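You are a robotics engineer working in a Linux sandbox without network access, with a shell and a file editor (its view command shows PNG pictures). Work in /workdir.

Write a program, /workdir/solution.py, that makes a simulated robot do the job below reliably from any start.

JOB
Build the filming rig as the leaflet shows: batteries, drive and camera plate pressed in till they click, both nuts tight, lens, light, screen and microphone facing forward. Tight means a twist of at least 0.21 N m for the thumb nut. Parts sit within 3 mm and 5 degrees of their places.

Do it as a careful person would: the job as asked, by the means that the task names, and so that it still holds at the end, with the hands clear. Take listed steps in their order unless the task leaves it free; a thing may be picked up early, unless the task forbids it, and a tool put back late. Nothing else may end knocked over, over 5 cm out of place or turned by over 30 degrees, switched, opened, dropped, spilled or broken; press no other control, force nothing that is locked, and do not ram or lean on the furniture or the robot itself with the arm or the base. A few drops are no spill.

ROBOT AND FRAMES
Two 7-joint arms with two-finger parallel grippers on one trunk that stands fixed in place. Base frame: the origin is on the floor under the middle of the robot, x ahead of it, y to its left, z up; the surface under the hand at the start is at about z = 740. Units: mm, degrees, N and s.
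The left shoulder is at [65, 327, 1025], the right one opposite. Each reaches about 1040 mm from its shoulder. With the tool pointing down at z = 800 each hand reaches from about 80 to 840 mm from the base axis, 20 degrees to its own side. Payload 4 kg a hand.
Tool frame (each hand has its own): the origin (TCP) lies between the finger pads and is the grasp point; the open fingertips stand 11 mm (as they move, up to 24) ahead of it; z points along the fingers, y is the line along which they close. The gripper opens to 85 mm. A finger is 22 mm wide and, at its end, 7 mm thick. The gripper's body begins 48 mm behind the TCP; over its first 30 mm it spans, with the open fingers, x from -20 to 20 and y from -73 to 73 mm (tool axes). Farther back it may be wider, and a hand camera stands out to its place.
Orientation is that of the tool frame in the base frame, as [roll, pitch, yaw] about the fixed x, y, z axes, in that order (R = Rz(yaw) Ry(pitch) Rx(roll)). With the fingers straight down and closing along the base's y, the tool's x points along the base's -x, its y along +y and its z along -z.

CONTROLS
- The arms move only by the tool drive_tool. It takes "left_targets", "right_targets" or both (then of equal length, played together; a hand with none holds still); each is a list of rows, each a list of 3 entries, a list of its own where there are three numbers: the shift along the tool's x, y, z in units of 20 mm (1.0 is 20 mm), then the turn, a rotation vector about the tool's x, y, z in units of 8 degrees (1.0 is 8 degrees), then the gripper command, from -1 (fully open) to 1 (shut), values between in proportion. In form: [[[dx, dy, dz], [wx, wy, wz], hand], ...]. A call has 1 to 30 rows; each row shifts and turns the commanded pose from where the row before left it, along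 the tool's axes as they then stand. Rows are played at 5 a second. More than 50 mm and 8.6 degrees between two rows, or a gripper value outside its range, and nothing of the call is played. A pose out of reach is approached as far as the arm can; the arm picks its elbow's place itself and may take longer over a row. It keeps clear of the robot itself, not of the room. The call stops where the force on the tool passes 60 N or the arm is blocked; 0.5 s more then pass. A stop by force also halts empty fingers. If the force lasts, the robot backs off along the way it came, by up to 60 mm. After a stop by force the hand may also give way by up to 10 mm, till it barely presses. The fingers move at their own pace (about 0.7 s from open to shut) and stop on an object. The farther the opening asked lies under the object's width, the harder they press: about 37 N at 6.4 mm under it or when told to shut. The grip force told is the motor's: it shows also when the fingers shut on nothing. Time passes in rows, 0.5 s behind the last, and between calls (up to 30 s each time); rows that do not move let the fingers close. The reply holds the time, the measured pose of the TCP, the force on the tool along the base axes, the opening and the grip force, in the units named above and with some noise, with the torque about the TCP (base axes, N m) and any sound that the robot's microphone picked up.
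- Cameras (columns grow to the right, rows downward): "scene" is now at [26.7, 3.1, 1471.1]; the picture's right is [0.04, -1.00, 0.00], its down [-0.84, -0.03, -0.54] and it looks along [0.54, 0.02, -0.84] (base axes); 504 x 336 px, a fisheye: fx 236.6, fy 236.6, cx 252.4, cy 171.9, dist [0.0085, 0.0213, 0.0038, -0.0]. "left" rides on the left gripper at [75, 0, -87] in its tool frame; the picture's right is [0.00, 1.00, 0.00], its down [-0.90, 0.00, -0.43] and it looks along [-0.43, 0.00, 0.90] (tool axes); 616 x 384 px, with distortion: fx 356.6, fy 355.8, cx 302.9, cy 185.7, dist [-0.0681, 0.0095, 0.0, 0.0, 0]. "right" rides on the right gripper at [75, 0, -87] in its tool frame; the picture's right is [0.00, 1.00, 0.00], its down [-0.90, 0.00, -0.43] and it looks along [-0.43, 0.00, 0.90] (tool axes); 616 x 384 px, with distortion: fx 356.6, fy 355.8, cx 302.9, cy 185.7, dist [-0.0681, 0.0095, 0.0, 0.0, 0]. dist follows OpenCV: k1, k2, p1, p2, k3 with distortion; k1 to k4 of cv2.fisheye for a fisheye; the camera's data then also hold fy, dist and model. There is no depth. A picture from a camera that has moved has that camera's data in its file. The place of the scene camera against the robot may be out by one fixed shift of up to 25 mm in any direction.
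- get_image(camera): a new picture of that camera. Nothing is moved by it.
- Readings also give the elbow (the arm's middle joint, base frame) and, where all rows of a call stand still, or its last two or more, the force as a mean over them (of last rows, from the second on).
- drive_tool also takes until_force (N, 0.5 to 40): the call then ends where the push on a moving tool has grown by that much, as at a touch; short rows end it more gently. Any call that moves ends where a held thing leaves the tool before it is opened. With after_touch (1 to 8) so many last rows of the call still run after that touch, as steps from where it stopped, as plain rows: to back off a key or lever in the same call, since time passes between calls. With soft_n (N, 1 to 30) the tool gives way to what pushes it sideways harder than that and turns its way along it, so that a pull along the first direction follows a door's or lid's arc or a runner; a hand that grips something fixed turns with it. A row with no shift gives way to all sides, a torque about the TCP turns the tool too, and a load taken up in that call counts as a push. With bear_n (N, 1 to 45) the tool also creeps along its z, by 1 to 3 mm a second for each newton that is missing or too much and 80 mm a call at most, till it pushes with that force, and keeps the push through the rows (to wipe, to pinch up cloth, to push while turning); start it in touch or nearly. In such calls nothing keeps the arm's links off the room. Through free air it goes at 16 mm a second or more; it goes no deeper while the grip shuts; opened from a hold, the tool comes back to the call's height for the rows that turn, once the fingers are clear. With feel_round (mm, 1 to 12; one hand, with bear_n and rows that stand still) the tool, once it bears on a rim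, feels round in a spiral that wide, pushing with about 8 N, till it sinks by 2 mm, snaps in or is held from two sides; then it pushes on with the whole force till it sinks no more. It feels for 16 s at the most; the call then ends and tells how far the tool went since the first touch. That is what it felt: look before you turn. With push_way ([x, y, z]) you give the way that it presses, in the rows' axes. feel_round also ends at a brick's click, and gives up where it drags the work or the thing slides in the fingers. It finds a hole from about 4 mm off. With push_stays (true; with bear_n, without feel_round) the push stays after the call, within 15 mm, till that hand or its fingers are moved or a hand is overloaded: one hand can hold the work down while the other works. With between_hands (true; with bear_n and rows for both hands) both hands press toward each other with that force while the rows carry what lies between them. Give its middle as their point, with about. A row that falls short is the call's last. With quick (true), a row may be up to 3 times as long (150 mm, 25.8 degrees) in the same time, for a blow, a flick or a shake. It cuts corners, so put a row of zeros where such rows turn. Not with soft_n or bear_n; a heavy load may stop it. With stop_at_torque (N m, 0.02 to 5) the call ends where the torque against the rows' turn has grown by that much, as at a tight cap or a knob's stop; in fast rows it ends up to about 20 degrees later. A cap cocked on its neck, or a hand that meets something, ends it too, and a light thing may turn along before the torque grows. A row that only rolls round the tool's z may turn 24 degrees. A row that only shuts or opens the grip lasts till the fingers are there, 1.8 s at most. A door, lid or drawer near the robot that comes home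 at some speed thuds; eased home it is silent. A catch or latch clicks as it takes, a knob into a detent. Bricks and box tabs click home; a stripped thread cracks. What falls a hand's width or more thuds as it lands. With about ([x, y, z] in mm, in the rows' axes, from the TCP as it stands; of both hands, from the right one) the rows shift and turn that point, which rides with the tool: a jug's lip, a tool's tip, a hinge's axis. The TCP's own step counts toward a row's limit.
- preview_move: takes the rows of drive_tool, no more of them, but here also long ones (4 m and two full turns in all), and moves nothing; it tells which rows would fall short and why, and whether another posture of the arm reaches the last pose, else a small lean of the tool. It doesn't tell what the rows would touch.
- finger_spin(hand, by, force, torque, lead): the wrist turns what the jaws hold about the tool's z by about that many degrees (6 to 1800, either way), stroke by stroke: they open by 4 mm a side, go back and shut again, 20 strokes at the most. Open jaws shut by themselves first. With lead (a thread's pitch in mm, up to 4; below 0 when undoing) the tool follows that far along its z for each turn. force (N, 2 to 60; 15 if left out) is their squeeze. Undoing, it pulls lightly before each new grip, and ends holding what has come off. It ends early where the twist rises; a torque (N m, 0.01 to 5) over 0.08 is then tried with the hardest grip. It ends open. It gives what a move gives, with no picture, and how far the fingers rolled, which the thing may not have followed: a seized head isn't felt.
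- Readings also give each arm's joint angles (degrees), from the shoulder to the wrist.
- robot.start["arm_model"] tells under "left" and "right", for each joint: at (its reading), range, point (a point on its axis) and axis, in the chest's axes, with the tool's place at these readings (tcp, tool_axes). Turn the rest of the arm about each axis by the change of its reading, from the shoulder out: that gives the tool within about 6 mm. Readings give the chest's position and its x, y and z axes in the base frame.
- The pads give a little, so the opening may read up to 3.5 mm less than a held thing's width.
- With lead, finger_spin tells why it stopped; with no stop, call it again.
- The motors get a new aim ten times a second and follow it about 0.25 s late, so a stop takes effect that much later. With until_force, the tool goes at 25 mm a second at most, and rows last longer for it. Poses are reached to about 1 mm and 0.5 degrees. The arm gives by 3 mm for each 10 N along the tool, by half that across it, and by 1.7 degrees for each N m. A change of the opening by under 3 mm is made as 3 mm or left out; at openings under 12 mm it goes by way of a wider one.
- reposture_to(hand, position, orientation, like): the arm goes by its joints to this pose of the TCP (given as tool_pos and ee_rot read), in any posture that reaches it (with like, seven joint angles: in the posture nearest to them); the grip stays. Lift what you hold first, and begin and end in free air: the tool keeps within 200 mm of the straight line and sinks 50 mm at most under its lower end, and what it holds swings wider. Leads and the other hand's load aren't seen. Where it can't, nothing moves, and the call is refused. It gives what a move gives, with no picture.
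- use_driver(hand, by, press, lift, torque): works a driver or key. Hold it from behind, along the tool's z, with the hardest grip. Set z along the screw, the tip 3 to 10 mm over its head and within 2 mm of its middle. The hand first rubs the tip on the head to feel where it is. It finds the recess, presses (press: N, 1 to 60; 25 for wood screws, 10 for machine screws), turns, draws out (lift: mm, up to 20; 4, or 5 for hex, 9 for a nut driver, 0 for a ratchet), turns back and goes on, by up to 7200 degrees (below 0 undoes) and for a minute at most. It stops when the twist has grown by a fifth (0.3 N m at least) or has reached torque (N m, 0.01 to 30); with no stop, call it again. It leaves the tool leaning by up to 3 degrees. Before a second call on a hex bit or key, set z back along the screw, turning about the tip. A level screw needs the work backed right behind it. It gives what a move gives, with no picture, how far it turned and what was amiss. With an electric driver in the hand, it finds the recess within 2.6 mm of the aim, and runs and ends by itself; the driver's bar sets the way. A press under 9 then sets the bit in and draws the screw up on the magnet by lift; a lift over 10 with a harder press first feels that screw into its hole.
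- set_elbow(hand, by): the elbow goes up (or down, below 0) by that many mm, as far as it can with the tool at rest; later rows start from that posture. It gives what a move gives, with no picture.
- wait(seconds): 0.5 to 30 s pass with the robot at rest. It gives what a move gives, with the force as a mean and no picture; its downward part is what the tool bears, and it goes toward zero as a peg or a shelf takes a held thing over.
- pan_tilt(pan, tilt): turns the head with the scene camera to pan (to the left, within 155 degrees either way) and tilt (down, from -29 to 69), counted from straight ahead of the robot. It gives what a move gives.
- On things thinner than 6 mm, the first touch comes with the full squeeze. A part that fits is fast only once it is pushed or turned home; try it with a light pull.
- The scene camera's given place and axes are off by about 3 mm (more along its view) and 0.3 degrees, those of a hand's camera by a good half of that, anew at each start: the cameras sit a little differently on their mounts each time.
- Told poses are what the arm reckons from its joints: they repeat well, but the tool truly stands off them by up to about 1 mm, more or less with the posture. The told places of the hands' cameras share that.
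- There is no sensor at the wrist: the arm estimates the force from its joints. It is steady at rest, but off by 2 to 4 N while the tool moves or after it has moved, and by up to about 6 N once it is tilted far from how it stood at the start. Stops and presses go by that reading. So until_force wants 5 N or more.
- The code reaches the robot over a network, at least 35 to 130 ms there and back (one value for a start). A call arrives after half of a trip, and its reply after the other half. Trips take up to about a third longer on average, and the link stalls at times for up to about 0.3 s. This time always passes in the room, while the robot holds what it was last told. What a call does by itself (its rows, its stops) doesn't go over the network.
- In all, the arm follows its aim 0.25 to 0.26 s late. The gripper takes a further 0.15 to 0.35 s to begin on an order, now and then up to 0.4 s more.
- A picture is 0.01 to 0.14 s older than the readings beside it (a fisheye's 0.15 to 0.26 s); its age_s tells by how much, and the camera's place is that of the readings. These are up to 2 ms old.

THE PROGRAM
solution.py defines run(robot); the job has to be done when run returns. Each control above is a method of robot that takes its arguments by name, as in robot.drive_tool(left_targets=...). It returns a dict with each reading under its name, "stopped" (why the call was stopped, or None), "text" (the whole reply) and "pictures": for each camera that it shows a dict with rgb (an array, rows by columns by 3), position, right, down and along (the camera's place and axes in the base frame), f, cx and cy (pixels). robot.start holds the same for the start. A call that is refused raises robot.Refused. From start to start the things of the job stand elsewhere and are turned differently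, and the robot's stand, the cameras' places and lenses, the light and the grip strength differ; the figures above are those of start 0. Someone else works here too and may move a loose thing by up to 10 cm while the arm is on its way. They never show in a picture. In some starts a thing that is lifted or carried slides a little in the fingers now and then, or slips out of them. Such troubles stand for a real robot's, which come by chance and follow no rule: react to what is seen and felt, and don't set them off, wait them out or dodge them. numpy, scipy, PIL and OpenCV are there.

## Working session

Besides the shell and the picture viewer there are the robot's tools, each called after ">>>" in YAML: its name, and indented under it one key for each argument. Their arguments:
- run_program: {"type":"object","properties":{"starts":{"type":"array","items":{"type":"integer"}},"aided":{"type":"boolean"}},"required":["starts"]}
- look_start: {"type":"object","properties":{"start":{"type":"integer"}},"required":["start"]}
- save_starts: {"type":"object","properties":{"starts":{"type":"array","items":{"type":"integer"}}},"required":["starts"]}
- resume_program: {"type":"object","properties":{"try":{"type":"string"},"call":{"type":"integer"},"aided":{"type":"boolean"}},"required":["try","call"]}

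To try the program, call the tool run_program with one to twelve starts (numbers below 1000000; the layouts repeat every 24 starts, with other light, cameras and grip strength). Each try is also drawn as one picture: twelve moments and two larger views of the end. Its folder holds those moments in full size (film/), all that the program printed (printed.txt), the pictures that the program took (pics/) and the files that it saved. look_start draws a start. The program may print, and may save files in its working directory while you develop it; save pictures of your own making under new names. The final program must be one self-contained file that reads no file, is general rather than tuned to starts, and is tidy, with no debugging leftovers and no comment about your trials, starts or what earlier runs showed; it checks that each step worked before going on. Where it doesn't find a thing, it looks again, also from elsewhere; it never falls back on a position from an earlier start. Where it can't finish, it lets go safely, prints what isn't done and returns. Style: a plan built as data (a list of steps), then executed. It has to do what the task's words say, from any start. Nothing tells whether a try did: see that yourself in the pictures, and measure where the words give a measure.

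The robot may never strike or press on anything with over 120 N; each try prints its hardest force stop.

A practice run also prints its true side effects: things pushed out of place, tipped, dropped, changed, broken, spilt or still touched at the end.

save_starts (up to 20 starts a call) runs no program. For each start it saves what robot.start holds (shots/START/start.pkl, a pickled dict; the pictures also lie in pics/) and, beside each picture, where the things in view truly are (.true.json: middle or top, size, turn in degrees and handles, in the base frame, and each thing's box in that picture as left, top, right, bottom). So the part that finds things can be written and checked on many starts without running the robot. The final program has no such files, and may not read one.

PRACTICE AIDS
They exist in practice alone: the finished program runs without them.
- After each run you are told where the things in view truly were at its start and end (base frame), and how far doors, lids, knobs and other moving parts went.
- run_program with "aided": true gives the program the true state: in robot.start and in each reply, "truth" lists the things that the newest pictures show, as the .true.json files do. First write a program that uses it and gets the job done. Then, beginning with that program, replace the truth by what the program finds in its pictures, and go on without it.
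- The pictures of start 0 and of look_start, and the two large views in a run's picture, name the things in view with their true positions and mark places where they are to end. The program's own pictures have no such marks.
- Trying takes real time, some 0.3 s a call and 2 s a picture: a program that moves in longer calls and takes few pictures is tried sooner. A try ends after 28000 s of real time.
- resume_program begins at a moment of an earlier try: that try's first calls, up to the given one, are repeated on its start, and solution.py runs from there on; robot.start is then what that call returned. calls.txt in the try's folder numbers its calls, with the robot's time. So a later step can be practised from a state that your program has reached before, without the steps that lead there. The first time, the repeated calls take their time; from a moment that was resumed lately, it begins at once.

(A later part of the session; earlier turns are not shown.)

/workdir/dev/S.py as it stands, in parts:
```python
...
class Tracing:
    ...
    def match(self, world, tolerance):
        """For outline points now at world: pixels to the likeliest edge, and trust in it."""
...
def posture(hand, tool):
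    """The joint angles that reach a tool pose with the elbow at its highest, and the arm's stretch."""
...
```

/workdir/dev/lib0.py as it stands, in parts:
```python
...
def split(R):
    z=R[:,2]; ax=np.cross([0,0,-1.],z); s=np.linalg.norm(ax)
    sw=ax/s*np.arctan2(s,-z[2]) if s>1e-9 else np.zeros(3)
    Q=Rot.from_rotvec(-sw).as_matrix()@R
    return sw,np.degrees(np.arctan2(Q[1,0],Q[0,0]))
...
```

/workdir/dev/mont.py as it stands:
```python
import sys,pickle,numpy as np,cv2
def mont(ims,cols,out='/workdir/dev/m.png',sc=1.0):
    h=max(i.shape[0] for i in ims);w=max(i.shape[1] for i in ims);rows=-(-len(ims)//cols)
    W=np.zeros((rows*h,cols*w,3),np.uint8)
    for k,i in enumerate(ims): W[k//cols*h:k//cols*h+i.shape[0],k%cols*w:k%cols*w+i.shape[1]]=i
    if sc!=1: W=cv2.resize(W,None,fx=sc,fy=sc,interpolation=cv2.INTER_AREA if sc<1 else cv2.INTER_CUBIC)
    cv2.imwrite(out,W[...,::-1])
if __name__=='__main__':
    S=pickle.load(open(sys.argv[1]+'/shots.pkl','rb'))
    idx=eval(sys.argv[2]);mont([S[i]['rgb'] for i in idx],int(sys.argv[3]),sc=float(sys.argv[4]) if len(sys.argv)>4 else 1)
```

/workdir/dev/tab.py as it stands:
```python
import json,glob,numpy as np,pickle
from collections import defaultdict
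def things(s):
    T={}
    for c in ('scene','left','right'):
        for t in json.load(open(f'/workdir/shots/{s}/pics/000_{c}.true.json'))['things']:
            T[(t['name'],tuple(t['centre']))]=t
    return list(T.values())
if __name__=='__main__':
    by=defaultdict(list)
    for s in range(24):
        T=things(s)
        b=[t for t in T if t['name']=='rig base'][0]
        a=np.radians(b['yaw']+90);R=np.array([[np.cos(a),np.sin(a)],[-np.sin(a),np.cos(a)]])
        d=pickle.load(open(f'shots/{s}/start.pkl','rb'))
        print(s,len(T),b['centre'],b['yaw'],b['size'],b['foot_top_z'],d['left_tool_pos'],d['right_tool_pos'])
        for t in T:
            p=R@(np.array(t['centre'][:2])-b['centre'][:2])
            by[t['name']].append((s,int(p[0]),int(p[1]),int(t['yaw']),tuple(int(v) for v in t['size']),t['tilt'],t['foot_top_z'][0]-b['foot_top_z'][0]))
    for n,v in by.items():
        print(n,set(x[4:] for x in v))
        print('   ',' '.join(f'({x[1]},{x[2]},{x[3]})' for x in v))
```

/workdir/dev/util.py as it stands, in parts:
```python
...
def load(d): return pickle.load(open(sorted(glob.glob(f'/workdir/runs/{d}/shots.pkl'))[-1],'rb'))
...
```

```bash
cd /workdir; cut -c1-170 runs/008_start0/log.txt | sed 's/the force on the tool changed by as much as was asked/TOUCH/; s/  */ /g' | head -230
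```

```text
left [-33.6 11. 3. 84.2 -0.5 84.9 36.5] (array([-35.71, 11.09, 0. , 84.1 , -0. , 84.81, 35.71]), np.float64(550.581737801028))
 [ 379.6 560.3 1100.2] [ 1. -1.7 0.2] [ 0.28 -0.04 -0.04] 85.1 None 7.7
right [-33. 11.1 3.9 84.1 -1. 85. 36.9] (array([-35.71, 11.09, 0. , 84.1 , 0. , 84.81, 35.71]), np.float64(550.581737801028))
 [ 379.9 -560.1 1099.9] [-0.1 0.9 0.5] [-0.12 0.06 0.07] 85.1 None 13.3
 [417.5 72.9 924.5] [-1.6 -0.1 0. ] [ 0.08 -0.09 -0.05] 85.1 None 18.2
 [417.9 73.1 924.6] [-1.6 -0.1 0. ] [ 0.12 -0.11 -0.06] 85.1 None 19.0
 [418.2 73.3 924.3] [ 0.7 -1.3 0.8] [ 0.22 -0.08 -0.14] 85.1 None 25.8
 [418.2 73.3 924.3] [ 0.7 -1.2 0.7] [ 0.22 -0.09 -0.15] 85.1 None 26.5
 [418.4 73.5 924.5] [ 0.2 0.3 -0.3] [ 0.02 -0.09 -0.07] 85.1 None 33.2
 [418.4 73.6 924.5] [ 0.1 0.3 -0.3] [-0.01 -0.12 -0.07] 85.1 None 34.0
left [437.73 32.63 750.02] [ -0.22 0.15 -88.86] [ 1.88 -1.43 -0.77] [ 0.15 0.19 -0.03]
 [417.6 -7.1 926.8] [ 0.1 -0.7 0.9] [ 0.14 -0.17 0.05] 85.1 None 51.3
 [417.7 -7.3 926.8] [ 0. -0.8 0.9] [ 0.15 -0.18 0.05] 85.1 None 52.0
 [417.7 -7.7 927.1] [-1.1 -1.1 0.2] [ 0.29 -0.12 0.15] 85.1 None 59.0
 [417.7 -7.6 927.1] [-1.1 -1. 0.2] [ 0.28 -0.11 0.15] 85.1 None 59.7
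 [417.5 -7.6 927. ] [ 0.6 -0.3 0.8] [ 0.07 -0.01 0.13] 85.1 None 66.5
 [417.5 -7.5 927.1] [ 0.5 -0.3 0.7] [ 0.08 -0.03 0.13] 85.1 None 67.3
right [438.29 32.63 745.89] [ -0.13 0.16 -88.86] [-0.14 -0.59 -0.27] [-0.09 -0.13 -0.05]
rig battery left
 0.2215406041156046
 down [643.2 172.3 781.7] [ 0.8 -0.8 3.1] [0.13 0.06 0.15] 52.5 None 81.9
 grip [643.2 172.2 781.9] [ 0.9 -1. 3. ] [0.17 0.05 0.15] 35.9 None 83.4
 hover [481.4 117.1 824.7] [-0.2 -0.9 -1.1] [ 0.06 -0.02 -0.12] 35.9 None 95.1
 err [-0.83 1.47 -1. ] -89.0 0
 goal [482.89 115.07 795.17]
 touch [482.1 114.9 806. ] [ 0.3 -0.4 0. ] [ 0.01 0.15 -0.04] 35.9 stopped in row 9 (left hand): TOUCH; the commanded
 bear8 [482.3 116.2 803.6] [-0.5 2.7 7. ] [0.06 0.24 0.01] 35.9 None 99.6
 bear20 [482.3 116.4 800.8] [-3.5 4.3 19.3] [0.16 0.35 0.11] 35.9 None 100.9
 bear40 [482.5 116.4 797.4] [-8.7 7.4 39.1] [0.07 0.52 0.15] 35.9 None 102.2
 ease [482.5 116.4 797.4] [-8. 7.5 37.1] [-0.1 0.47 0.1 ] 35.9 None 103.0
 open [482.5 116.4 797.4] [0.8 0.3 2.1] [-0.09 0.1 0.07] 48.1 None 105.4
 end [-95.46 46.18 16. ] -89.0 0 [764.0, 790.0] [([438.0, 33.0, 814.0], -89.0)]
rig battery left
 0.13801359858348694
 down [622.7 74.9 781.1] [-0.4 -0.8 0.2] [ 0. -0.08 0.07] 52.2 None 119.6
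 grip [622.6 74.9 781. ] [-0.8 -1. 0.4] [ 0.04 -0.17 0.06] 35.9 None 121.7
 hover [483. 48.2 824.7] [ 0.5 -0.4 -1.7] [ 0.01 0.06 -0.05] 35.9 None 132.9
 err [-0.42 0.45 0. ] 91.0 0
 goal [483.42 48.55 795.17]
 touch [484. 47.5 802.1] [ 1. -1.7 0.2] [ 0.2 -0.03 0.01] 35.9 stopped in row 10 (left hand): TOUCH; the commande
 bear8 [483.9 47.6 801.3] [ 0.3 -0.2 6.8] [ 0.23 -0.01 0.01] 35.9 None 136.9
 bear20 [483.7 47.7 796.9] [-3.8 1.7 18.6] [ 0.6 -0.31 0.22] 35.9 None 138.3
 bear40 [483.7 47.7 796.9] [-9.1 6.4 39.3] [0.34 0.04 0.01] 35.9 None 139.6
 ease [483.7 47.7 796.8] [-7.7 4.1 37.5] [ 0.41 0.25 -0.06] 35.9 None 140.3
 open [483.7 47.7 796.9] [ 0.1 -1.3 1.2] [ 0.18 -0.1 -0.04] 48.1 None 142.5
 end [-15.44 46.59 16. ] 91.0 0 [764.0, 790.0] [([438.0, 33.0, 814.0], -89.0)]
video drive right
 0.10230432665904508
 down [590.2 -54.4 794.7] [ 0.8 -0.7 2.3] [0.04 0.16 0.17] 28.1 None 157.9
 grip [590.1 -54.4 794.6] [ 0.9 -0.5 2.3] [0.03 0.18 0.16] 11.8 None 159.5
 hover [489.3 -51.7 837.5] [0.5 1. 0.2] [-0.14 0.07 0.06] 11.8 None 169.6
 err [-0.97 -0.64 -1. ] 91.0 0
 goal [489.97 -51.36 808.55]
 touch [489.6 -51.4 811.8] [0.7 0.2 1.4] [ 0.14 -0.19 0.21] 11.8 stopped in row 12 (right hand): TOUCH; the commanded 
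 bear8 [489.5 -51.2 811.7] [ 0.7 -0.7 8.1] [ 0.07 -0.06 0.21] 11.8 None 173.9
 bear20 [490.5 -51. 811.6] [-2.7 -1.9 20.4] [0. 0.03 0.19] 11.8 None 175.2
 bear40 [490.2 -51.1 810.5] [-8.1 -6.8 39.5] [-0.14 0.25 0.24] 11.8 None 176.6
 ease [490.3 -51.1 810.5] [-7.7 -4.9 37.6] [-0.12 0.19 0.2 ] 11.8 None 177.3
 open [490.2 -51.2 810.5] [-0.1 0. 1.8] [ 0.16 -0.1 0.23] 24.1 None 179.5
 end [84.64 50.04 16. ] 91.0 0 [764.0, 824.0] [([438.0, 33.0, 814.0], -89.0)]
camera plate left
 11.636231003546985
 down [315.9 185.6 776.8] [ 0.5 -1.6 1.6] [ 0.28 -0.03 0.08] 54.0 None 197.3
 grip [316.4 185.6 777.2] [-0.2 -1.6 0.4] [ 0.26 -0.13 -0.01] 38.1 None 199.3
 hover [418.7 32.2 822. ] [-0.9 -0.3 0.6] [ 0.09 -0.18 -0.09] 38.1 None 210.1
 err [ 1.27 -0.23 1.75] 91.0 0
 goal [416.47 32.47 791.43]
 touch [417.8 32.8 794.2] [-0.3 -1.3 1.8] [ 0.28 -0.07 -0.02] 38.1 stopped in row 12 (left hand): TOUCH; the commande
 bear8 [418. 32.7 794.1] [-1.3 -0.2 7.2] [ 0.3 -0.03 -0.03] 38.1 None 215.3
 bear20 [418.2 32.7 793.9] [-2.7 2.5 19.8] [ 0.36 0.03 -0.06] 38.1 None 216.6
 bear40 [418.1 32.6 790.7] [-7.3 8.1 35.5] [ 0.2 0.21 -0.05] 38.1 None 218.0
 ease [418.1 32.6 790.7] [-5.2 6.9 33.3] [ 0.22 0.24 -0.04] 38.1 None 218.7
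 open [418.1 32.6 790.7] [0.1 0.2 1.1] [ 0.04 -0.07 0. ] 50.0 None 220.9
 end [ -0.76 -19.72 16.75] 91.0 0 [764.0, 785.0] [([438.0, 33.0, 814.0], -89.0)]
video camera left
 3.672291974032928
 down [362.6 437.2 803.2] [-0.4 -0.6 1.1] [ 0.13 -0.03 -0.02] 60.7 None 232.0
 grip [363.6 437.7 803.3] [ 0.1 -1. 0.3] [0.21 0.01 0.02] 45.1 None 234.1
 hover [416. 70.9 861.9] [ 1.1 -0.7 -3.8] [ 0.37 0.02 -0.16] 45.1 None 242.1
 err [-0.74 -0.88 0.5 ] -90.0 0
 goal [416.98 70.23 831.96]
 touch [417.2 72.1 833.3] [-1.1 0.7 -2. ] [ 0.17 -0.34 -0.02] 45.1 stopped in row 12 (left hand): TOUCH; the commande
 bear8 [417.1 72.1 833.3] [-1.1 3.3 3.8] [ 0.16 -0.28 0. ] 45.1 None 246.5
 bear20 [417.3 72.2 833.2] [-3.8 5.6 16.2] [ 0.18 -0.12 -0.05] 45.1 None 247.9
 ease [417.3 72.2 833.2] [-3.5 5.2 14.1] [ 0.17 -0.14 -0.08] 45.1 None 248.6
 open [417.3 72.2 833.4] [-1.7 0.2 0.8] [ 0. -0.26 -0.07] 57.7 None 250.8
 end [ -0.07 -19.74 29.5 ] -89.0 0 [778.0, 850.0] [([438.0, 33.0, 814.0], -89.0)]
wooden grip left
 0.34115138863271943
 down [526.7 336. 833.1] [-0.4 -1. 0.4] [ 0.23 -0.02 0.03] 49.6 None 261.1
 grip [526.5 336.1 832.8] [-0.8 -0.7 0.7] [0.19 0. 0.08] 32.6 None 262.6
 hover [415.7 142.3 978.5] [-0.1 -1.4 -0.2] [ 0.21 -0.07 0.06] 32.6 None 270.6
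 err [ 0.46 -0.21 2. ] -69.0 0
 goal [415.54 142.21 847.48]
 touch [415.7 143. 848.6] [-0.8 0.3 1. ] [-0.01 -0.1 -0.03] 32.6 stopped in row 27 (left hand): TOUCH; the commande
 bear8 [416.1 142.7 848.5] [-2.5 1.8 9.3] [-0.01 0.07 -0.02] 32.6 None 278.1
 bear20 [416.1 142.6 848.4] [-4.9 3. 19.8] [0.01 0.07 0.05] 32.6 None 279.4
 ease [416.2 142.6 848.4] [-4.6 2.6 18.1] [ 0.02 0.03 -0.03] 32.6 None 280.2
 open [416.2 142.5 848.4] [-0.8 -0.1 0.5] [ 0. -0.08 -0.09] 45.5 None 282.4
 end [-109.78 -19.55 16. ] -70.0 0 [764.0, 864.0] [([438.0, 33.0, 814.0], -89.0)]
wooden grip right
 0.17153922684163977
 down [ 558.3 -232.8 833.9] [-0.9 -0.1 1.1] [ 0.07 -0.09 0.24] 48.8 None 296.3
 grip [ 558.2 -232.8 833.9] [-1. -0.1 1.2] [ 0.06 -0.09 0.24] 31.8 None 297.7
 hover [420.7 -77.9 977.3] [-0.4 -1.1 1.3] [ 0.18 -0.17 0.09] 31.4 None 303.9
 err [ 0.52 -0.25 -1. ] 106.0 1
 goal [420.48 -77.75 847.48]
 touch [420.7 -77.2 957.6] [0.8 0. 2.1] [-0.06 0.03 0.17] 31.4 stopped in row 6 (right hand): TOUCH; the commanded p
 bear8 [420.9 -77.2 957.6] [ 0.1 -0.7 7.7] [-0.13 0.15 0.17] 31.4 None 307.1
 bear20 [421.5 -76.9 957.5] [-0.6 -1.3 19.9] [-0.16 0.23 0.2 ] 31.4 None 308.4
 ease [420.4 -77.6 948.1] [1.7 1.3 0.9] [ 0.08 -0.11 0.2 ] 31.4 None 309.2
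 open [420.5 -77.7 948.3] [ 0.6 -0.2 1.6] [0.02 0.03 0.12] 45.1 None 310.5
 end [110.24 -20.49 16. ] 109.0 0 [764.0, 864.0] [([438.0, 33.0, 814.0], -89.0)]
top bar right
 0.9923997225108416
 down [ 460.3 -384.4 778.9] [0.7 0.6 2.1] [-0.02 -0.04 0.14] 52.2 None 321.2
 grip [ 460.6 -384.3 778.8] [1.2 0.1 1.9] [0.06 0.19 0.06] 35.9 None 322.8
 hover [417.8 31.4 921.8] [-0.1 -0.4 -1.8] [ 0.18 -0.03 0.19] 35.9 None 330.6
 err [-1.29 -1.23 -0.5 ] -89.0 2
 goal [419.59 33.46 886.67]
 touch [419.1 33. 897.5] [ 0.4 -1. -0.8] [0.17 0.06 0.06] 35.9 stopped in row 11 (right hand): TOUCH; the commanded 
 bear8 [419.4 33.7 893.2] [-0.2 -0.6 3.9] [ 0.74 -0.01 0.13] 35.9 None 335.5
 bear20 [419.4 33.7 893. ] [-3. -3.4 18. ] [0.54 0.05 0.17] 35.9 None 336.8
 ease [419.6 32.7 892.8] [-2.9 -3.6 16.8] [0.38 0.11 0.19] 35.9 None 337.6
 open [419.4 32.2 892.8] [-0.4 -0.7 1. ] [ 0.18 -0.05 0.08] 48.5 None 339.8
 end [ -0.78 -20.28 115.5 ] -89.0 0 [864.0, 885.0] [([438.0, 33.0, 814.0], -89.0)]
thumb nut left
 16.303476747002506
 down [335.6 266.9 774. ] [1.2 0.3 1.6] [-0.04 0.15 -0.01] 45.1 None 354.0
 grip [335.6 266.9 774.3] [1.3 0.3 1.6] [-0.04 0.14 -0.01] 28.9 None 355.5
 hover [415.7 142.1 926.8] [ 0.4 -0.4 0.9] [0.01 0.09 0.02] 28.9 None 362.7
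 err [0.46 0.79 0. ] -32.0 0
 goal [415.54 142.21 896.34]
 touch [416.1 142.3 905.7] [ 0.1 -0.6 1.9] [0.06 0.01 0.05] 28.9 stopped in row 9 (left hand): TOUCH; the commanded po
 spin [415.8 142.4 903.6] [ 0. -0.5 -0.2] [ 0. -0.04 -0.11] 43.7 None 425.1
 [{'name': 'rig base', 'centre': [438.0, 33.0, 814.0], 'size': [270.0, 150.0, 133.0], 'yaw': -89.0, 'tilt': 0, 'foot_top_z': [748.0, 881.0]}, {'name': 'thumb nut', 'ce
 spin [415.9 142.8 902.2] [ 0.5 -0.9 0.3] [ 0.22 -0.02 -0.18] 43.7 None 486.6
 [{'name': 'rig base', 'centre': [438.0, 33.0, 814.0], 'size': [270.0, 150.0, 133.0], 'yaw': -89.0, 'tilt': 0, 'foot_top_z': [748.0, 881.0]}, {'name': 'thumb nut', 'ce
 spin [415.9 141.8 899.3] [-0.9 -1.3 0.7] [ 0.34 -0.18 -0.1 ] 43.3 the twist at the wrist rose to the torque asked for 555.5
 [{'name': 'rig base', 'centre': [438.0, 33.0, 814.0], 'size': [270.0, 150.0, 133.0], 'yaw': -89.0, 'tilt': 0, 'foot_top_z': [748.0, 881.0]}, {'name': 'thumb nut', 'ce
 open [415.9 141.7 899.3] [-0.9 -1.3 0.7] [ 0.32 -0.18 -0.1 ] 40.3 None 557.7
 end [-110.78 -19.53 124. ] -39.0 0 [872.0, 886.0] [([438.0, 33.0, 814.0], -89.0)]
thumb nut right
 0.8786108170946727
 down [ 475.6 -309.2 774.2] [ 0.6 -0.1 2.1] [0.06 0.06 0.07] 45.5 None 570.9
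 grip [ 475.4 -309.2 774.1] [0.5 0. 1.8] [0.04 0.06 0.08] 28.9 None 572.4
 hover [420. -78.4 926.8] [ 0. -0.3 1.1] [ 0.06 -0.16 0.16] 28.9 None 579.7
 err [-0.48 -0.25 1. ] -86.0 1
 goal [420.48 -77.75 896.34]
 touch [420.6 -78.3 905.8] [ 0.1 -0.7 3. ] [ 0.13 -0.14 0.25] 28.9 stopped in row 10 (right hand): TOUCH; the command
 spin [421.1 -77.2 904. ] [ 0.6 -1. 1.6] [ 0.27 -0.08 0.03] 43.7 None 633.0
 [{'name': 'rig base', 'centre': [438.0, 33.0, 814.0], 'size': [270.0, 150.0, 133.0], 'yaw': -89.0, 'tilt': 0, 'foot_top_z': [748.0, 881.0]}, {'name': 'thumb nut', 'ce
 spin [421.2 -77.3 902.5] [-0.7 -0.1 1.2] [ 0.06 -0.18 0.12] 43.7 None 695.5
 [{'name': 'rig base', 'centre': [438.0, 33.0, 814.0], 'size': [270.0, 150.0, 133.0], 'yaw': -89.0, 'tilt': 0, 'foot_top_z': [748.0, 881.0]}, {'name': 'thumb nut', 'ce
 spin [421.4 -77.9 901.6] [ 0.3 -0.2 1. ] [ 0.17 -0.02 0.06] 43.3 None 756.6
 [{'name': 'rig base', 'centre': [438.0, 33.0, 814.0], 'size': [270.0, 150.0, 133.0], 'yaw': -89.0, 'tilt': 0, 'foot_top_z': [748.0, 881.0]}, {'name': 'thumb nut', 'ce
 open [421.4 -77.9 901.6] [ 0.4 -0.1 1.1] [ 0.14 -0.02 0.07] 40.0 None 758.9
 end [109.24 -20.47 124. ] -75.0 0 [872.0, 886.0] [([438.0, 33.0, 814.0], -89.0)]
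microphone cradle right
 2.684480324504035
 down [317.4 -96.7 786.3] [ 0.3 -0.8 2.9] [0.2 0.01 0.13] 59.9 None 775.3
 grip [317.4 -96.7 786.5] [ 0.3 -0.8 3.1] [0.21 0.02 0.14] 44.8 None 777.3
 hover [419.7 -27.6 938.5] [-0.5 0. 2.3] [ 0.2 -0.15 0.06] 44.8 None 783.7
 err [ 0.51 -0.24 0.25] -89.0 0
 goal [419.49 -27.76 908.06]
 touch [419.8 -27.4 910.5] [1.3 0.1 3.5] [0.07 0.01 0.31] 44.8 stopped in row 12 (right hand): TOUCH; the commanded pos
 bear8 [419.9 -27.3 910.5] [ 0.3 -0.7 9.1] [-0.01 0.08 0.31] 44.8 None 788.2
 bear20 [420.1 -27.2 910.5] [-1.4 -1.3 19.7] [-0.09 0.21 0.33] 44.8 None 789.5
 ease [420. -27.3 910.5] [-1.4 -0.9 17.8] [-0.09 0.16 0.28] 44.8 None 790.2
 open [419.9 -27.3 910.5] [1.1 0.3 2.9] [ 0.07 -0.03 0.26] 57.0 None 792.2
 end [ 60.25 -19.49 124.25] -89.0 0 [872.0, 917.0] [([438.0, 33.0, 814.0], -89.0)]
sound receiver left
 0.2412866389236725
 down [582.5 227.3 796.6] [-0.1 -1.6 0.4] [ 0.23 0.01 -0.03] 34.4 None 806.6
 grip [582.5 227.4 796.8] [ 0.2 -1.4 0.6] [ 0.23 -0.01 -0.03] 18.1 None 807.9
 hover [417.5 32.6 948.9] [-1.3 -0.2 0.4] [ 0.16 -0.29 0.09] 18.1 None 822.3
 err [0.27 0.77 0. ] -89.0 0
 goal [417.73 32.23 918.44]
 touch [417.7 32.4 920.7] [0.7 0.5 2. ] [ 0.06 -0.16 0.04] 18.1 stopped in row 12 (left hand): TOUCH; the commanded p
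 bear8 [417.8 32.4 920.7] [0.1 2. 8.6] [ 0.07 -0.22 0.04] 18.1 None 826.7
 bear20 [417.8 32.4 920.7] [-1.6 3.8 19.5] [ 0.22 -0.11 0.01] 18.1 None 828.1
 ease [417.7 32.3 920.7] [-1.3 3.1 17.8] [ 0.24 -0.04 0.02] 18.1 None 828.8
 open [417.7 32.3 920.7] [-1. 0.2 0.9] [ 0. -0.26 -0.01] 29.6 None 830.6
 end [ 0.24 -19.74 124. ] -89.0 0 [872.0, 928.0] [([438.0, 33.0, 814.0], -89.0)]
video light right
 0.0917583206210967
 down [ 574.8 -165. 806.8] [-0.6 0.5 3.3] [ 0.03 -0.08 0.19] 34.0 None 850.3
 grip [ 574.9 -165.2 806.7] [-0.5 0.3 3.4] [-0.01 -0.07 0.19] 18.1 None 851.8
 hover [418.9 92. 959.2] [ 0. -0.1 0.7] [0.14 0.04 0.13] 18.1 None 861.4
 err [-0.1 0.82 1. ] -89.0 0
 goal [419.1 92.26 928.44]
 touch [419.6 91.9 930.6] [1.1 0.2 2.1] [ 0.04 -0.07 0.26] 18.1 stopped in row 12 (right hand): TOUCH; the commanded 
 bear8 [419.4 91.9 930.6] [ 1.6 -0.4 6.4] [-0.02 -0.07 0.27] 18.1 None 866.0
 bear20 [419.7 92. 930.5] [-0.4 -3.3 20.1] [-0.22 0.17 0.28] 18.1 None 867.3
 ease [419.7 92. 930.5] [ 0.1 -3.1 17.6] [-0.11 0.15 0.27] 18.1 None 868.0
 open [419.7 91.9 930.5] [ 0.1 -0.2 1.8] [ 0.11 -0.05 0.19] 30.0 None 869.6
 end [-59.79 -17.1 124. ] -89.0 0 [872.0, 944.0] [([438.0, 33.0, 814.0], -89.0)]
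warm filter left
 0.12817463655001476
 down [529.9 425.3 823.1] [-0.1 -2.2 1.6] [ 0.33 -0.03 0. ] 18.9 None 883.7
 grip [529.9 425.3 824.1] [ 0.1 -2. 1.5] [ 0.31 -0.01 -0.03] 3.0 None 885.4
 hover [ 406.6 91.9 1034.7] [ 0.2 -0.9 -1.5] [ 0.26 0.01 -0.2 ] 3.0 None 893.2
 err [ 0.26 -1.03 -0.5 ] -89.0 0
 goal [406.74 92.03 969.91]
 touch [406.9 92.3 973.9] [ 0.3 -1.9 2.7] [ 0.45 -0.19 -0.01] 3.0 stopped in row 22 (left hand): TOUCH; the commanded
 bear8 [407.4 92.2 973.9] [-0.4 -1.4 8.2] [ 0.51 -0.13 0. ] 3.0 None 899.6
 bear20 [407.7 92. 974. ] [-1.4 0.2 19.2] [ 0.61 -0.11 0.03] 3.0 None 900.9
 ease [407.9 92. 974. ] [-0.8 -0.1 17.2] [ 0.57 -0.12 -0.05] 3.0 None 901.7
 open [407.8 92.2 974.1] [-0.2 -2.2 1.6] [ 0.49 -0.13 -0.1 ] 14.8 None 903.4
 end [-59.95 -28.54 150. ] -89.0 0 [898.0, 960.0] [([438.0, 33.0, 814.0], -89.0)]
microphone right
 1.0292823489387743
 down [ 453. -267.1 781.6] [-0.8 0. 2.8] [ 0.07 -0.09 0.16] 40.0 None 917.5
 grip [ 453. -267.2 781.6] [-0.8 0. 2.8] [ 0.08 -0.07 0.17] 24.4 None 919.1
 hover [420.4 -28.8 953.3] [ 0.1 -0.3 1.7] [ 0.18 -0.17 0.08] 24.4 None 926.5
 err [ 2.01 -1.25 0. ] -89.0 0
 goal [417.47 -26.51 923.18]
 touch [418.4 -27.5 927.3] [0.6 0.7 3.6] [-0.06 0.02 0.18] 24.4 stopped in row 12 (right hand): TOUCH; the commanded 
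 bear8 [418.5 -27.4 927.2] [-0.2 -0.1 8.7] [-0.09 0.07 0.18] 24.4 None 931.5
 bear20 [418.5 -27.1 927.2] [-1. -1.9 19.3] [-0.18 0.17 0.18] 24.4 None 932.9
 ease [418.5 -27. 927.2] [-0.8 -1.5 17.2] [-0.18 0.09 0.19] 24.4 None 933.6
 open [418.4 -27. 927.3] [0.6 0.9 2.5] [-0.12 -0.04 0.21] 35.9 None 935.8
 end [ 59.25 -19.97 164. ] -89.0 0 [898.0, 925.0] [([438.0, 33.0, 814.0], -89.0)]
```

View /workdir/runs/008_start0/film.png

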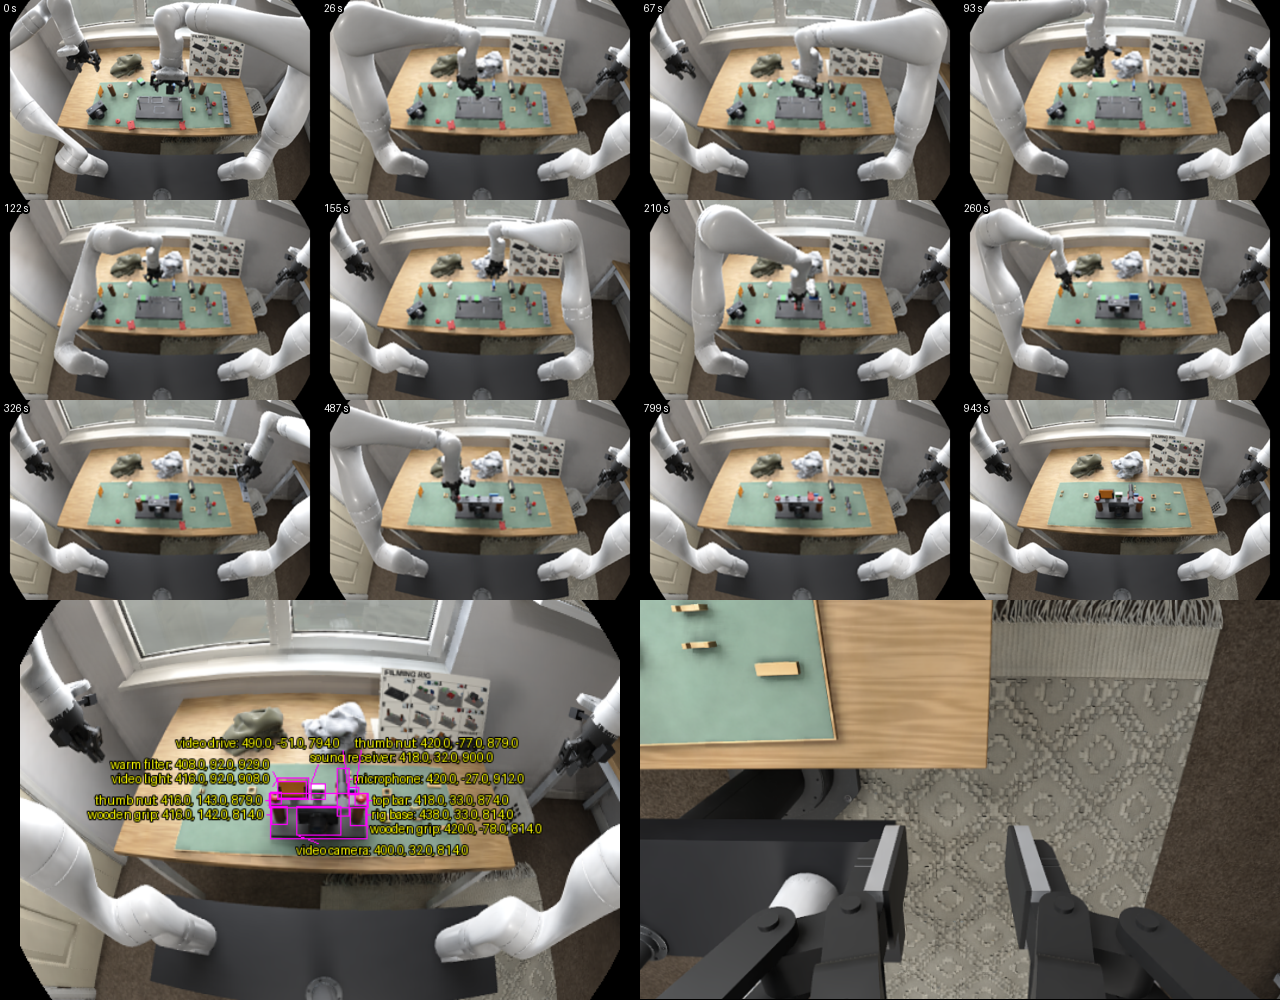

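```bash
cd /workdir && python3 - <<'E'
import re
B=open('runs/008_start0/text.txt').read().split('## ')[1:]
print(B[0]);
seen=set()
for b in B:
    L=b.split('\n');head=L[0]
    ex=[l.strip() for l in L[1:] if l.strip() and not re.match(r'\s*(clock|left_|right_|chest|head pan)',l)]
    key=re.sub(r'[-\d.]+','',' '.join(ex))
    if ex and (key not in seen or 'click' in key or 'spin' in head or 'thud' in key): print(head[:130],'=>',' | '.join(ex)[:600])
    seen.add(key)
import collections
t=collections.defaultdict(float)
for b in B:
    h=b.split('\n')[0];t[re.search(r'(\w+) \{',h).group(1)]+=float(h.split()[-1])
print(t)
E
ls runs/008_start0; cat runs/008_start0/printed.txt
```

```text
 reposture_to {'hand': 'left', 'position': array([ 380.,  560., 1100.]), 'orientation': array([180.,   0.,   0.]), 'like': array([-35.7,  11.1,   0. ,  84.1,  -0. ,  84.8,  35.7])} 4.9 
 clock: 7.7
left_tool_pos: [379.6, 560.3, 1100.2]
left_ee_rot: [180.0, 0.0, 0.0]
left_contact_force: [1.0, -1.7, 0.2]
left_torque: [0.28, -0.04, -0.04]
left_grip_width: 85.1
left_grip_force: 0.0
left_joint angles: [-33.6, 11.0, 3.0, 84.2, -0.5, 84.9, 36.5]
left_elbow: [123.8, 379.1, 1438.1]
right_tool_pos: [376.4, -10.4, 1013.2]
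right_ee_rot: [-180.0, 0.0, 180.0]
right_contact_force: [0.7, -0.7, -0.2]
right_torque: [0.11, 0.11, -0.01]
right_grip_width: 85.1
right_grip_force: 0.0
right_joint angles: [43.7, 21.0, -2.0, 86.7, 0.7, 72.4, 134.2]
right_elbow: [172.0, -230.1, 1418.2]
chest position: [-0.1, -0.0, 1024.7]
chest axes: [[1.0, 0.0, 0.0], [0.0, 1.0, 0.0], [0.0, 0.0, 1.0]]
head pan, tilt: [2.1, 57.6]

 drive_tool {'left_targets': 1} 0.5  => left joints allow a turn about the tool's z of: [120.0, -360.0]
 drive_tool {'right_targets': 1} 0.8  => right joints allow a turn about the tool's z of: [110.0, -350.0]
rig battery drive_tool {'left_targets': 12, 'until_force': 6} 7.3  => left joints allow a turn about the tool's z of: [170.0, -290.0] | stopped in row 9 (left hand): the force on the tool changed by as much as was asked; the commanded pose now lies on the row's line, as far along as the tool got
rig battery drive_tool {'left_targets': 4, 'bear_n': 40} 4.7  => left joints allow a turn about the tool's z of: [170.0, -290.0] | heard: snap
video drive drive_tool {'right_targets': 12, 'until_force': 6} 6.4  => right joints allow a turn about the tool's z of: [280.0, -160.0] | stopped in row 12 (right hand): the force on the tool changed by as much as was asked; the commanded pose now lies on the row's line, as far along as the tool got
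video drive drive_tool {'right_targets': 4, 'bear_n': 40} 5.4  => right joints allow a turn about the tool's z of: [280.0, -160.0] | heard: snap
thumb nut finger_spin {'hand': 'left', 'by': 720, 'force': 20, 'torque': 0.25, 'lead': 1.25} 156.7  => fingers rolled: 720.0 | strokes: 6
thumb nut finger_spin {'hand': 'left', 'by': 720, 'force': 20, 'torque': 0.25, 'lead': 1.25} 161.0  => fingers rolled: 720.0 | strokes: 6
thumb nut finger_spin {'hand': 'left', 'by': 720, 'force': 20, 'torque': 0.25, 'lead': 1.25} 179.1  => fingers rolled: 700.0 | strokes: 7 | stopped: the twist at the wrist rose to the torque asked for
thumb nut finger_spin {'hand': 'right', 'by': 720, 'force': 20, 'torque': 0.25, 'lead': 1.25} 101.8  => fingers rolled: 720.0 | strokes: 5
thumb nut finger_spin {'hand': 'right', 'by': 720, 'force': 20, 'torque': 0.25, 'lead': 1.25} 118.8  => fingers rolled: 720.0 | strokes: 6
thumb nut finger_spin {'hand': 'right', 'by': 720, 'force': 20, 'torque': 0.25, 'lead': 1.25} 131.6  => fingers rolled: 720.0 | strokes: 6
defaultdict(<class 'float'>, {'reposture_to': 196.70000000000005, 'drive_tool': 616.7000000000002, 'finger_spin': 848.9999999999999})
calls.txt
film
film.png
log.txt
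pics
printed.txt
shots.pkl
solution.py
text.txt
```

```bash
cd /workdir && python3 - <<'E'
import re,pickle
B=open('runs/008_start0/text.txt').read().split('## ')[1:]
for b in B:
    if 'heard' in b: print(b.split('\n')[0],re.findall('heard.*',b))
S=pickle.load(open('runs/008_start0/shots.pkl','rb'))
for i,s in enumerate(S):
    if s['tag']=='thumb nut': print(i,s['read'][s['cam']+'_tool_pos'],s['read'][s['cam']+'_ee_rot'],s['read'][s['cam']+'_joint angles'][6],[(t['centre'],t['yaw'],t['tilt'],t['foot_top_z']) for t in s['truth'] if t['name']=='thumb nut' and t['centre'][2]>800],[k for k in s['read'] if not re.match('left|right|chest|head|clock',k)])
print([(i,s['tag']) for i,s in enumerate(S)][::3])
E
grep -n "finger_spin" runs/008_start0/calls.txt; grep -n -B22 "heard" runs/008_start0/text.txt | grep -v "right_\|chest\|head" | head -14
```

```text
rig battery drive_tool {'left_targets': 4, 'bear_n': 40} 4.7  ['heard: snap']
rig battery drive_tool {'left_targets': 4, 'bear_n': 20} 5.2  ['heard: snap']
video drive drive_tool {'right_targets': 4, 'bear_n': 40} 5.4  ['heard: snap']
camera plate drive_tool {'left_targets': 4, 'bear_n': 40} 4.6  ['heard: snap']
30 [335.8, 267.0, 844.9] [-180.0, -0.2, -88.8] 69.8 [] ['stopped']
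31 [415.7, 142.1, 926.8] [-179.9, 0.0, -89.2] 60.1 [([416.0, 143.0, 907.0], -32.0, 0, [900.0, 914.0])] ['stopped']
32 [415.9, 142.4, 903.6] [180.0, 0.2, -89.4] 45.3 [([416.0, 143.0, 884.0], -33.0, 0, [877.0, 891.0])] ['stopped']
33 [415.9, 142.8, 902.2] [179.9, 1.0, -90.0] 44.6 [([416.0, 143.0, 881.0], -33.0, 0, [874.0, 888.0])] ['stopped']
34 [415.9, 141.7, 899.3] [-179.8, 0.9, -89.0] 43.4 [([416.0, 143.0, 879.0], -39.0, 0, [872.0, 886.0])] ['stopped']
35 [415.4, 142.2, 949.2] [-179.9, 0.9, -89.0] 46.6 [([416.0, 143.0, 879.0], -39.0, 0, [872.0, 886.0])] ['stopped']
36 [475.1, -308.8, 844.2] [179.6, 0.4, 91.0] 86.3 [([416.0, 143.0, 879.0], -39.0, 0, [872.0, 886.0])] ['stopped']
37 [420.0, -78.4, 926.8] [-179.8, 0.0, 91.0] 55.1 [([416.0, 143.0, 879.0], -39.0, 0, [872.0, 886.0]), ([420.0, -78.0, 908.0], -86.0, 1, [900.0, 915.0])] ['stopped']
38 [421.1, -77.2, 904.1] [179.4, 0.6, -89.0] -104.7 [([416.0, 143.0, 879.0], -39.0, 0, [872.0, 886.0]), ([420.0, -77.0, 884.0], -84.0, 0, [877.0, 891.0])] ['stopped']
39 [421.1, -77.3, 902.5] [178.7, 0.5, -89.2] -105.1 [([416.0, 143.0, 879.0], -39.0, 0, [872.0, 886.0]), ([420.0, -77.0, 881.0], -82.0, 0, [874.0, 888.0])] ['stopped']
40 [421.4, -77.9, 901.6] [178.2, 0.1, -89.4] -105.4 [([416.0, 143.0, 879.0], -39.0, 0, [872.0, 886.0]), ([420.0, -77.0, 879.0], -75.0, 0, [872.0, 886.0])] ['stopped']
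41 [420.7, -78.0, 951.4] [178.2, 0.1, -89.3] -108.0 [([416.0, 143.0, 879.0], -39.0, 0, [872.0, 886.0]), ([420.0, -77.0, 879.0], -75.0, 0, [872.0, 886.0])] ['stopped']
[(0, ''), (3, ''), (6, 'rig battery'), (9, 'rig battery'), (12, 'video drive'), (15, 'camera plate'), (18, 'video camera'), (21, 'wooden grip'), (24, 'wooden grip'), (27, 'top bar'), (30, 'thumb nut'), (33, 'thumb nut'), (36, 'thumb nut'), (39, 'thumb nut'), (42, 'microphone cradle'), (45, 'sound receiver'), (48, 'video light'), (51, 'warm filter'), (54, 'microphone')]
224:224 425.1 s finger_spin
227:227 486.6 s finger_spin
230:230 555.5 s finger_spin
253:253 633.0 s finger_spin
256:256 695.5 s finger_spin
259:259 756.6 s finger_spin
696-left_tool_pos: [482.5, 116.4, 797.4]
697-left_ee_rot: [-179.8, 0.2, -89.0]
698-left_contact_force: [-8.7, 7.4, 39.1]
699-left_mean force: [-7.36, 6.53, 32.82]
700-left_torque: [0.07, 0.52, 0.15]
701-left_grip_width: 35.9
702-left_grip_force: 36.4
703-left_joint angles: [26.0, 40.1, -1.2, 99.7, 1.5, 40.2, 60.9]
704-left_elbow: [305.9, 215.9, 1347.2]
714-left joints allow a turn about the tool's z of: [170.0, -290.0]
718:heard: snap
--
1128-left_tool_pos: [483.7, 47.7, 796.9]
1129-left_ee_rot: [-179.8, 0.0, -89.0]
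```

```bash
cd /workdir && python3 dev/mont.py runs/008_start0 "[7,16,19,22,28,31,32,38,40,49,52,55]" 3 0.85
```

```text
(no output)
```

View /workdir/dev/m.png

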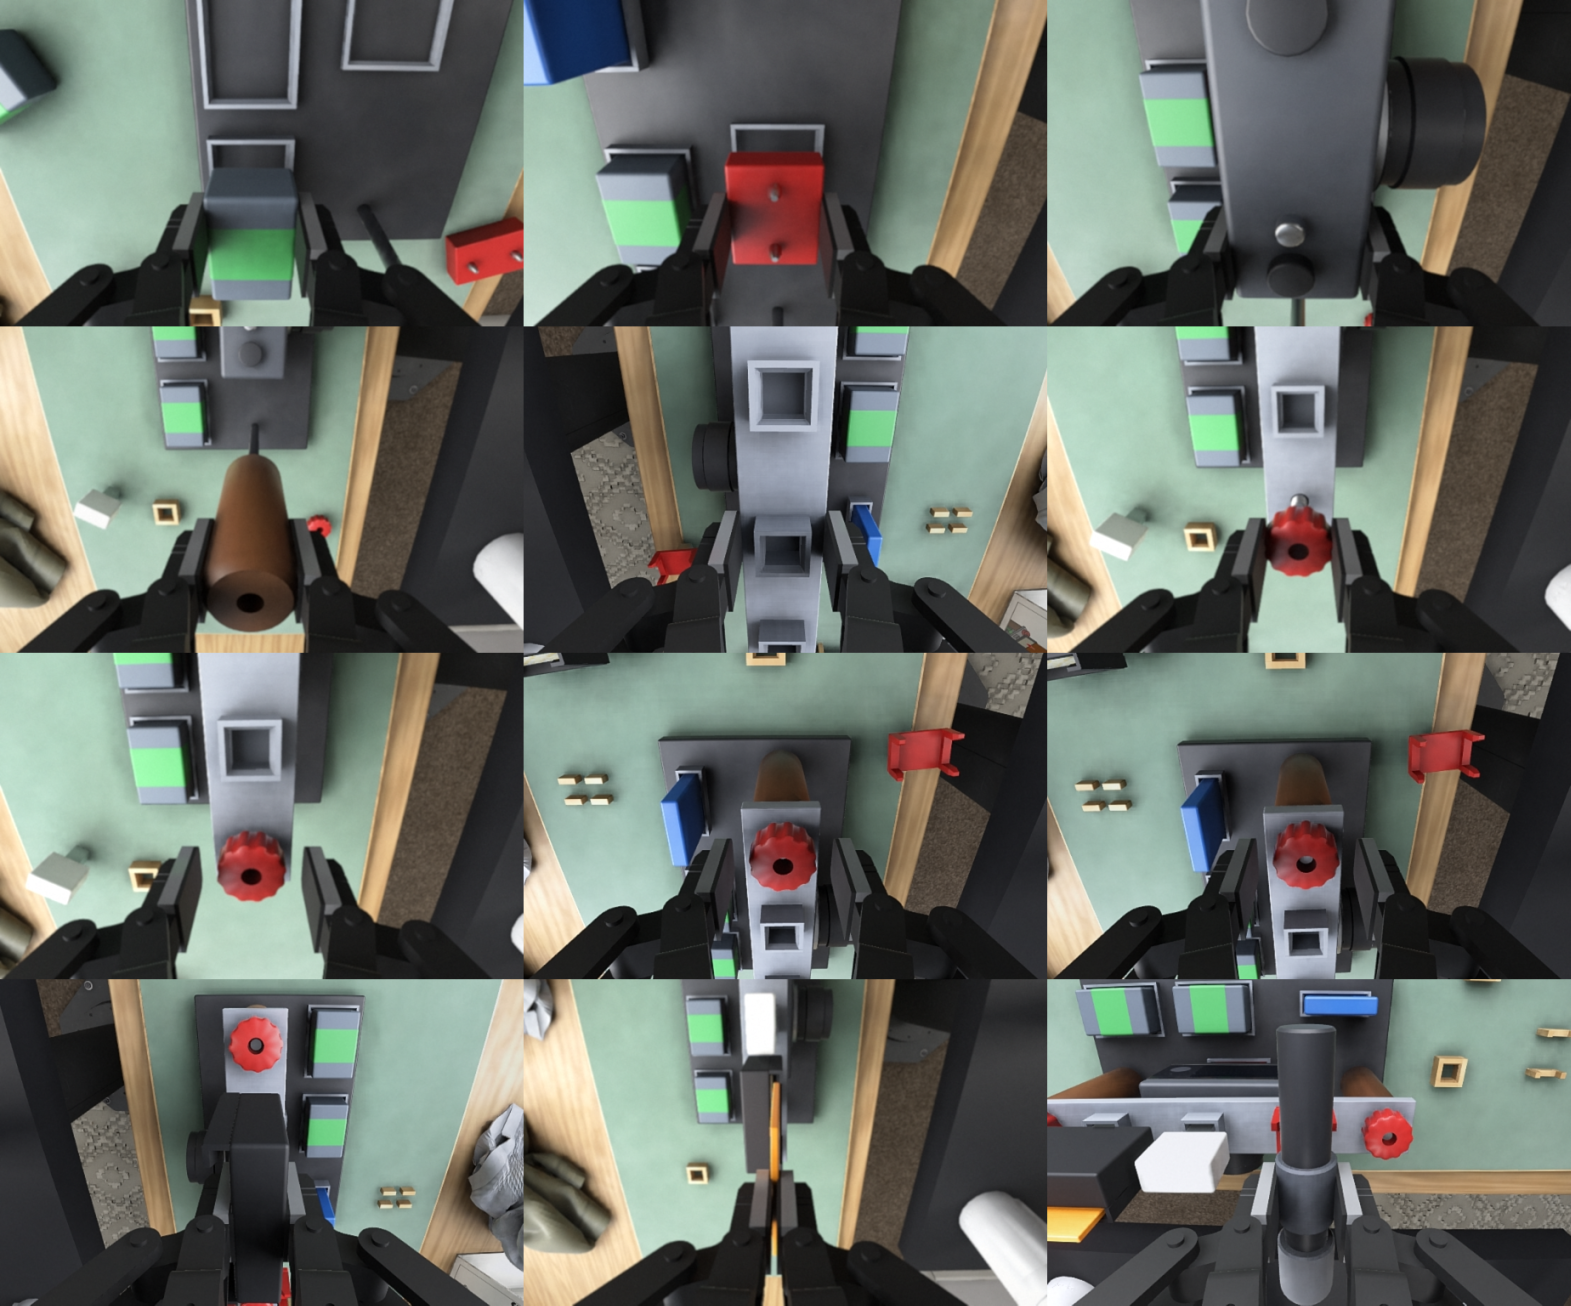

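```bash
cd /workdir
python3 - <<'E'
import sys;sys.path.insert(0,'dev')
from tab import *
for s in range(24):
    T=things(s);d=pickle.load(open(f'shots/{s}/start.pkl','rb'));b=[t for t in T if t['name']=='rig base'][0]
    print(s,*np.int32(b['centre'][:2]),b['yaw'],b['tilt'],b['foot_top_z'][0],np.int32(d['left_tool_pos']),np.int32(d['right_tool_pos']),[(t['name'].split()[-1],t['tilt'],int(t['foot_top_z'][0])) for t in T if t['tilt']>3 or t['foot_top_z'][0]<747])
E
```

```text
0 438 33 -89.0 0 748.0 [ 423  340 1086] [ 376  -10 1013] []
1 493 -96 -90.0 0 748.0 [ 508  190 1047] [ 505 -198 1051] [('camera', 8, 736), ('bar', 17, 740), ('microphone', 1, 746)]
2 585 -140 -90.0 0 748.0 [516 167 999] [ 483 -248 1026] [('bar', 8, 740), ('microphone', 1, 746), ('nut', 26, 740)]
3 585 -140 -90.0 0 748.0 [ 510  186 1026] [ 483 -315 1004] []
4 535 -90 -90.0 0 748.0 [ 478  257 1084] [ 496 -220 1013] [('bar', 15, 740), ('microphone', 1, 746), ('nut', 23, 738)]
5 522 -39 -97.0 0 748.0 [ 428  167 1096] [ 499 -215 1018] [('bar', 12, 740), ('microphone', 1, 746)]
6 435 -40 -90.0 0 748.0 [ 476  262 1071] [ 445 -113 1038] [('bar', 19, 748), ('nut', 31, 737), ('nut', 26, 740)]
7 435 10 -90.0 0 748.0 [ 439  379 1050] [ 537  -77 1000] [('bar', 11, 740), ('light', 90, 740), ('microphone', 1, 746)]
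8 535 -37 -91.0 0 748.0 [ 487  240 1065] [ 431 -158 1090] [('bar', 16, 748), ('nut', 24, 739)]
9 541 -98 78.0 0 748.0 [ 477  260 1049] [ 532 -109 1018] [('nut', 21, 738)]
10 384 -52 -89.0 0 748.0 [488 238 993] [ 514 -176  990] [('grip', 90, 733), ('bar', 6, 740)]
11 502 -158 87.0 0 748.0 [ 498  214 1025] [ 465 -279 1077] [('bar', 22, 748), ('microphone', 1, 746)]
12 551 -64 -92.0 0 748.0 [ 402  223 1091] [ 531 -111  992] [('bar', 16, 740), ('microphone', 1, 746)]
13 487 18 -90.0 0 748.0 [487 395 993] [ 448  -99 1062] [('grip', 0, 740), ('microphone', 1, 746)]
14 585 -90 -90.0 0 748.0 [ 501  210 1031] [ 502 -204 1023] [('microphone', 1, 746), ('nut', 20, 740)]
15 554 -73 91.0 0 748.0 [ 482  249 1031] [ 513 -179  997] []
16 535 -90 -90.0 0 748.0 [ 487  240 1025] [ 422 -182 1068] [('bar', 4, 740), ('nut', 24, 738), ('board', 0, 740)]
17 435 -40 -90.0 0 748.0 [ 515  357 1034] [ 524 -141 1032] [('microphone', 1, 746)]
18 481 67 -89.0 0 748.0 [523 434 989] [ 376   -8 1041] [('bar', 15, 748), ('nut', 33, 737)]
19 586 -80 -90.0 0 748.0 [ 429  163 1082] [ 410 -205 1092] [('bar', 5, 740), ('nut', 21, 739)]
20 380 -28 -91.0 0 748.0 [ 450  374 1069] [536 -82 991] [('bar', 8, 740), ('microphone', 1, 746)]
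21 413 -124 59.0 0 748.0 [ 427  169 1077] [ 510 -187  992] []
22 485 10 -90.0 0 748.0 [ 529  375 1039] [ 451  -85 1088] [('cradle', 61, 729), ('microphone', 1, 746), ('nut', 21, 740)]
23 591 43 -91.0 0 748.0 [ 538  525 1023] [ 453  -79 1044] [('bar', 5, 740), ('nut', 21, 738)]
```

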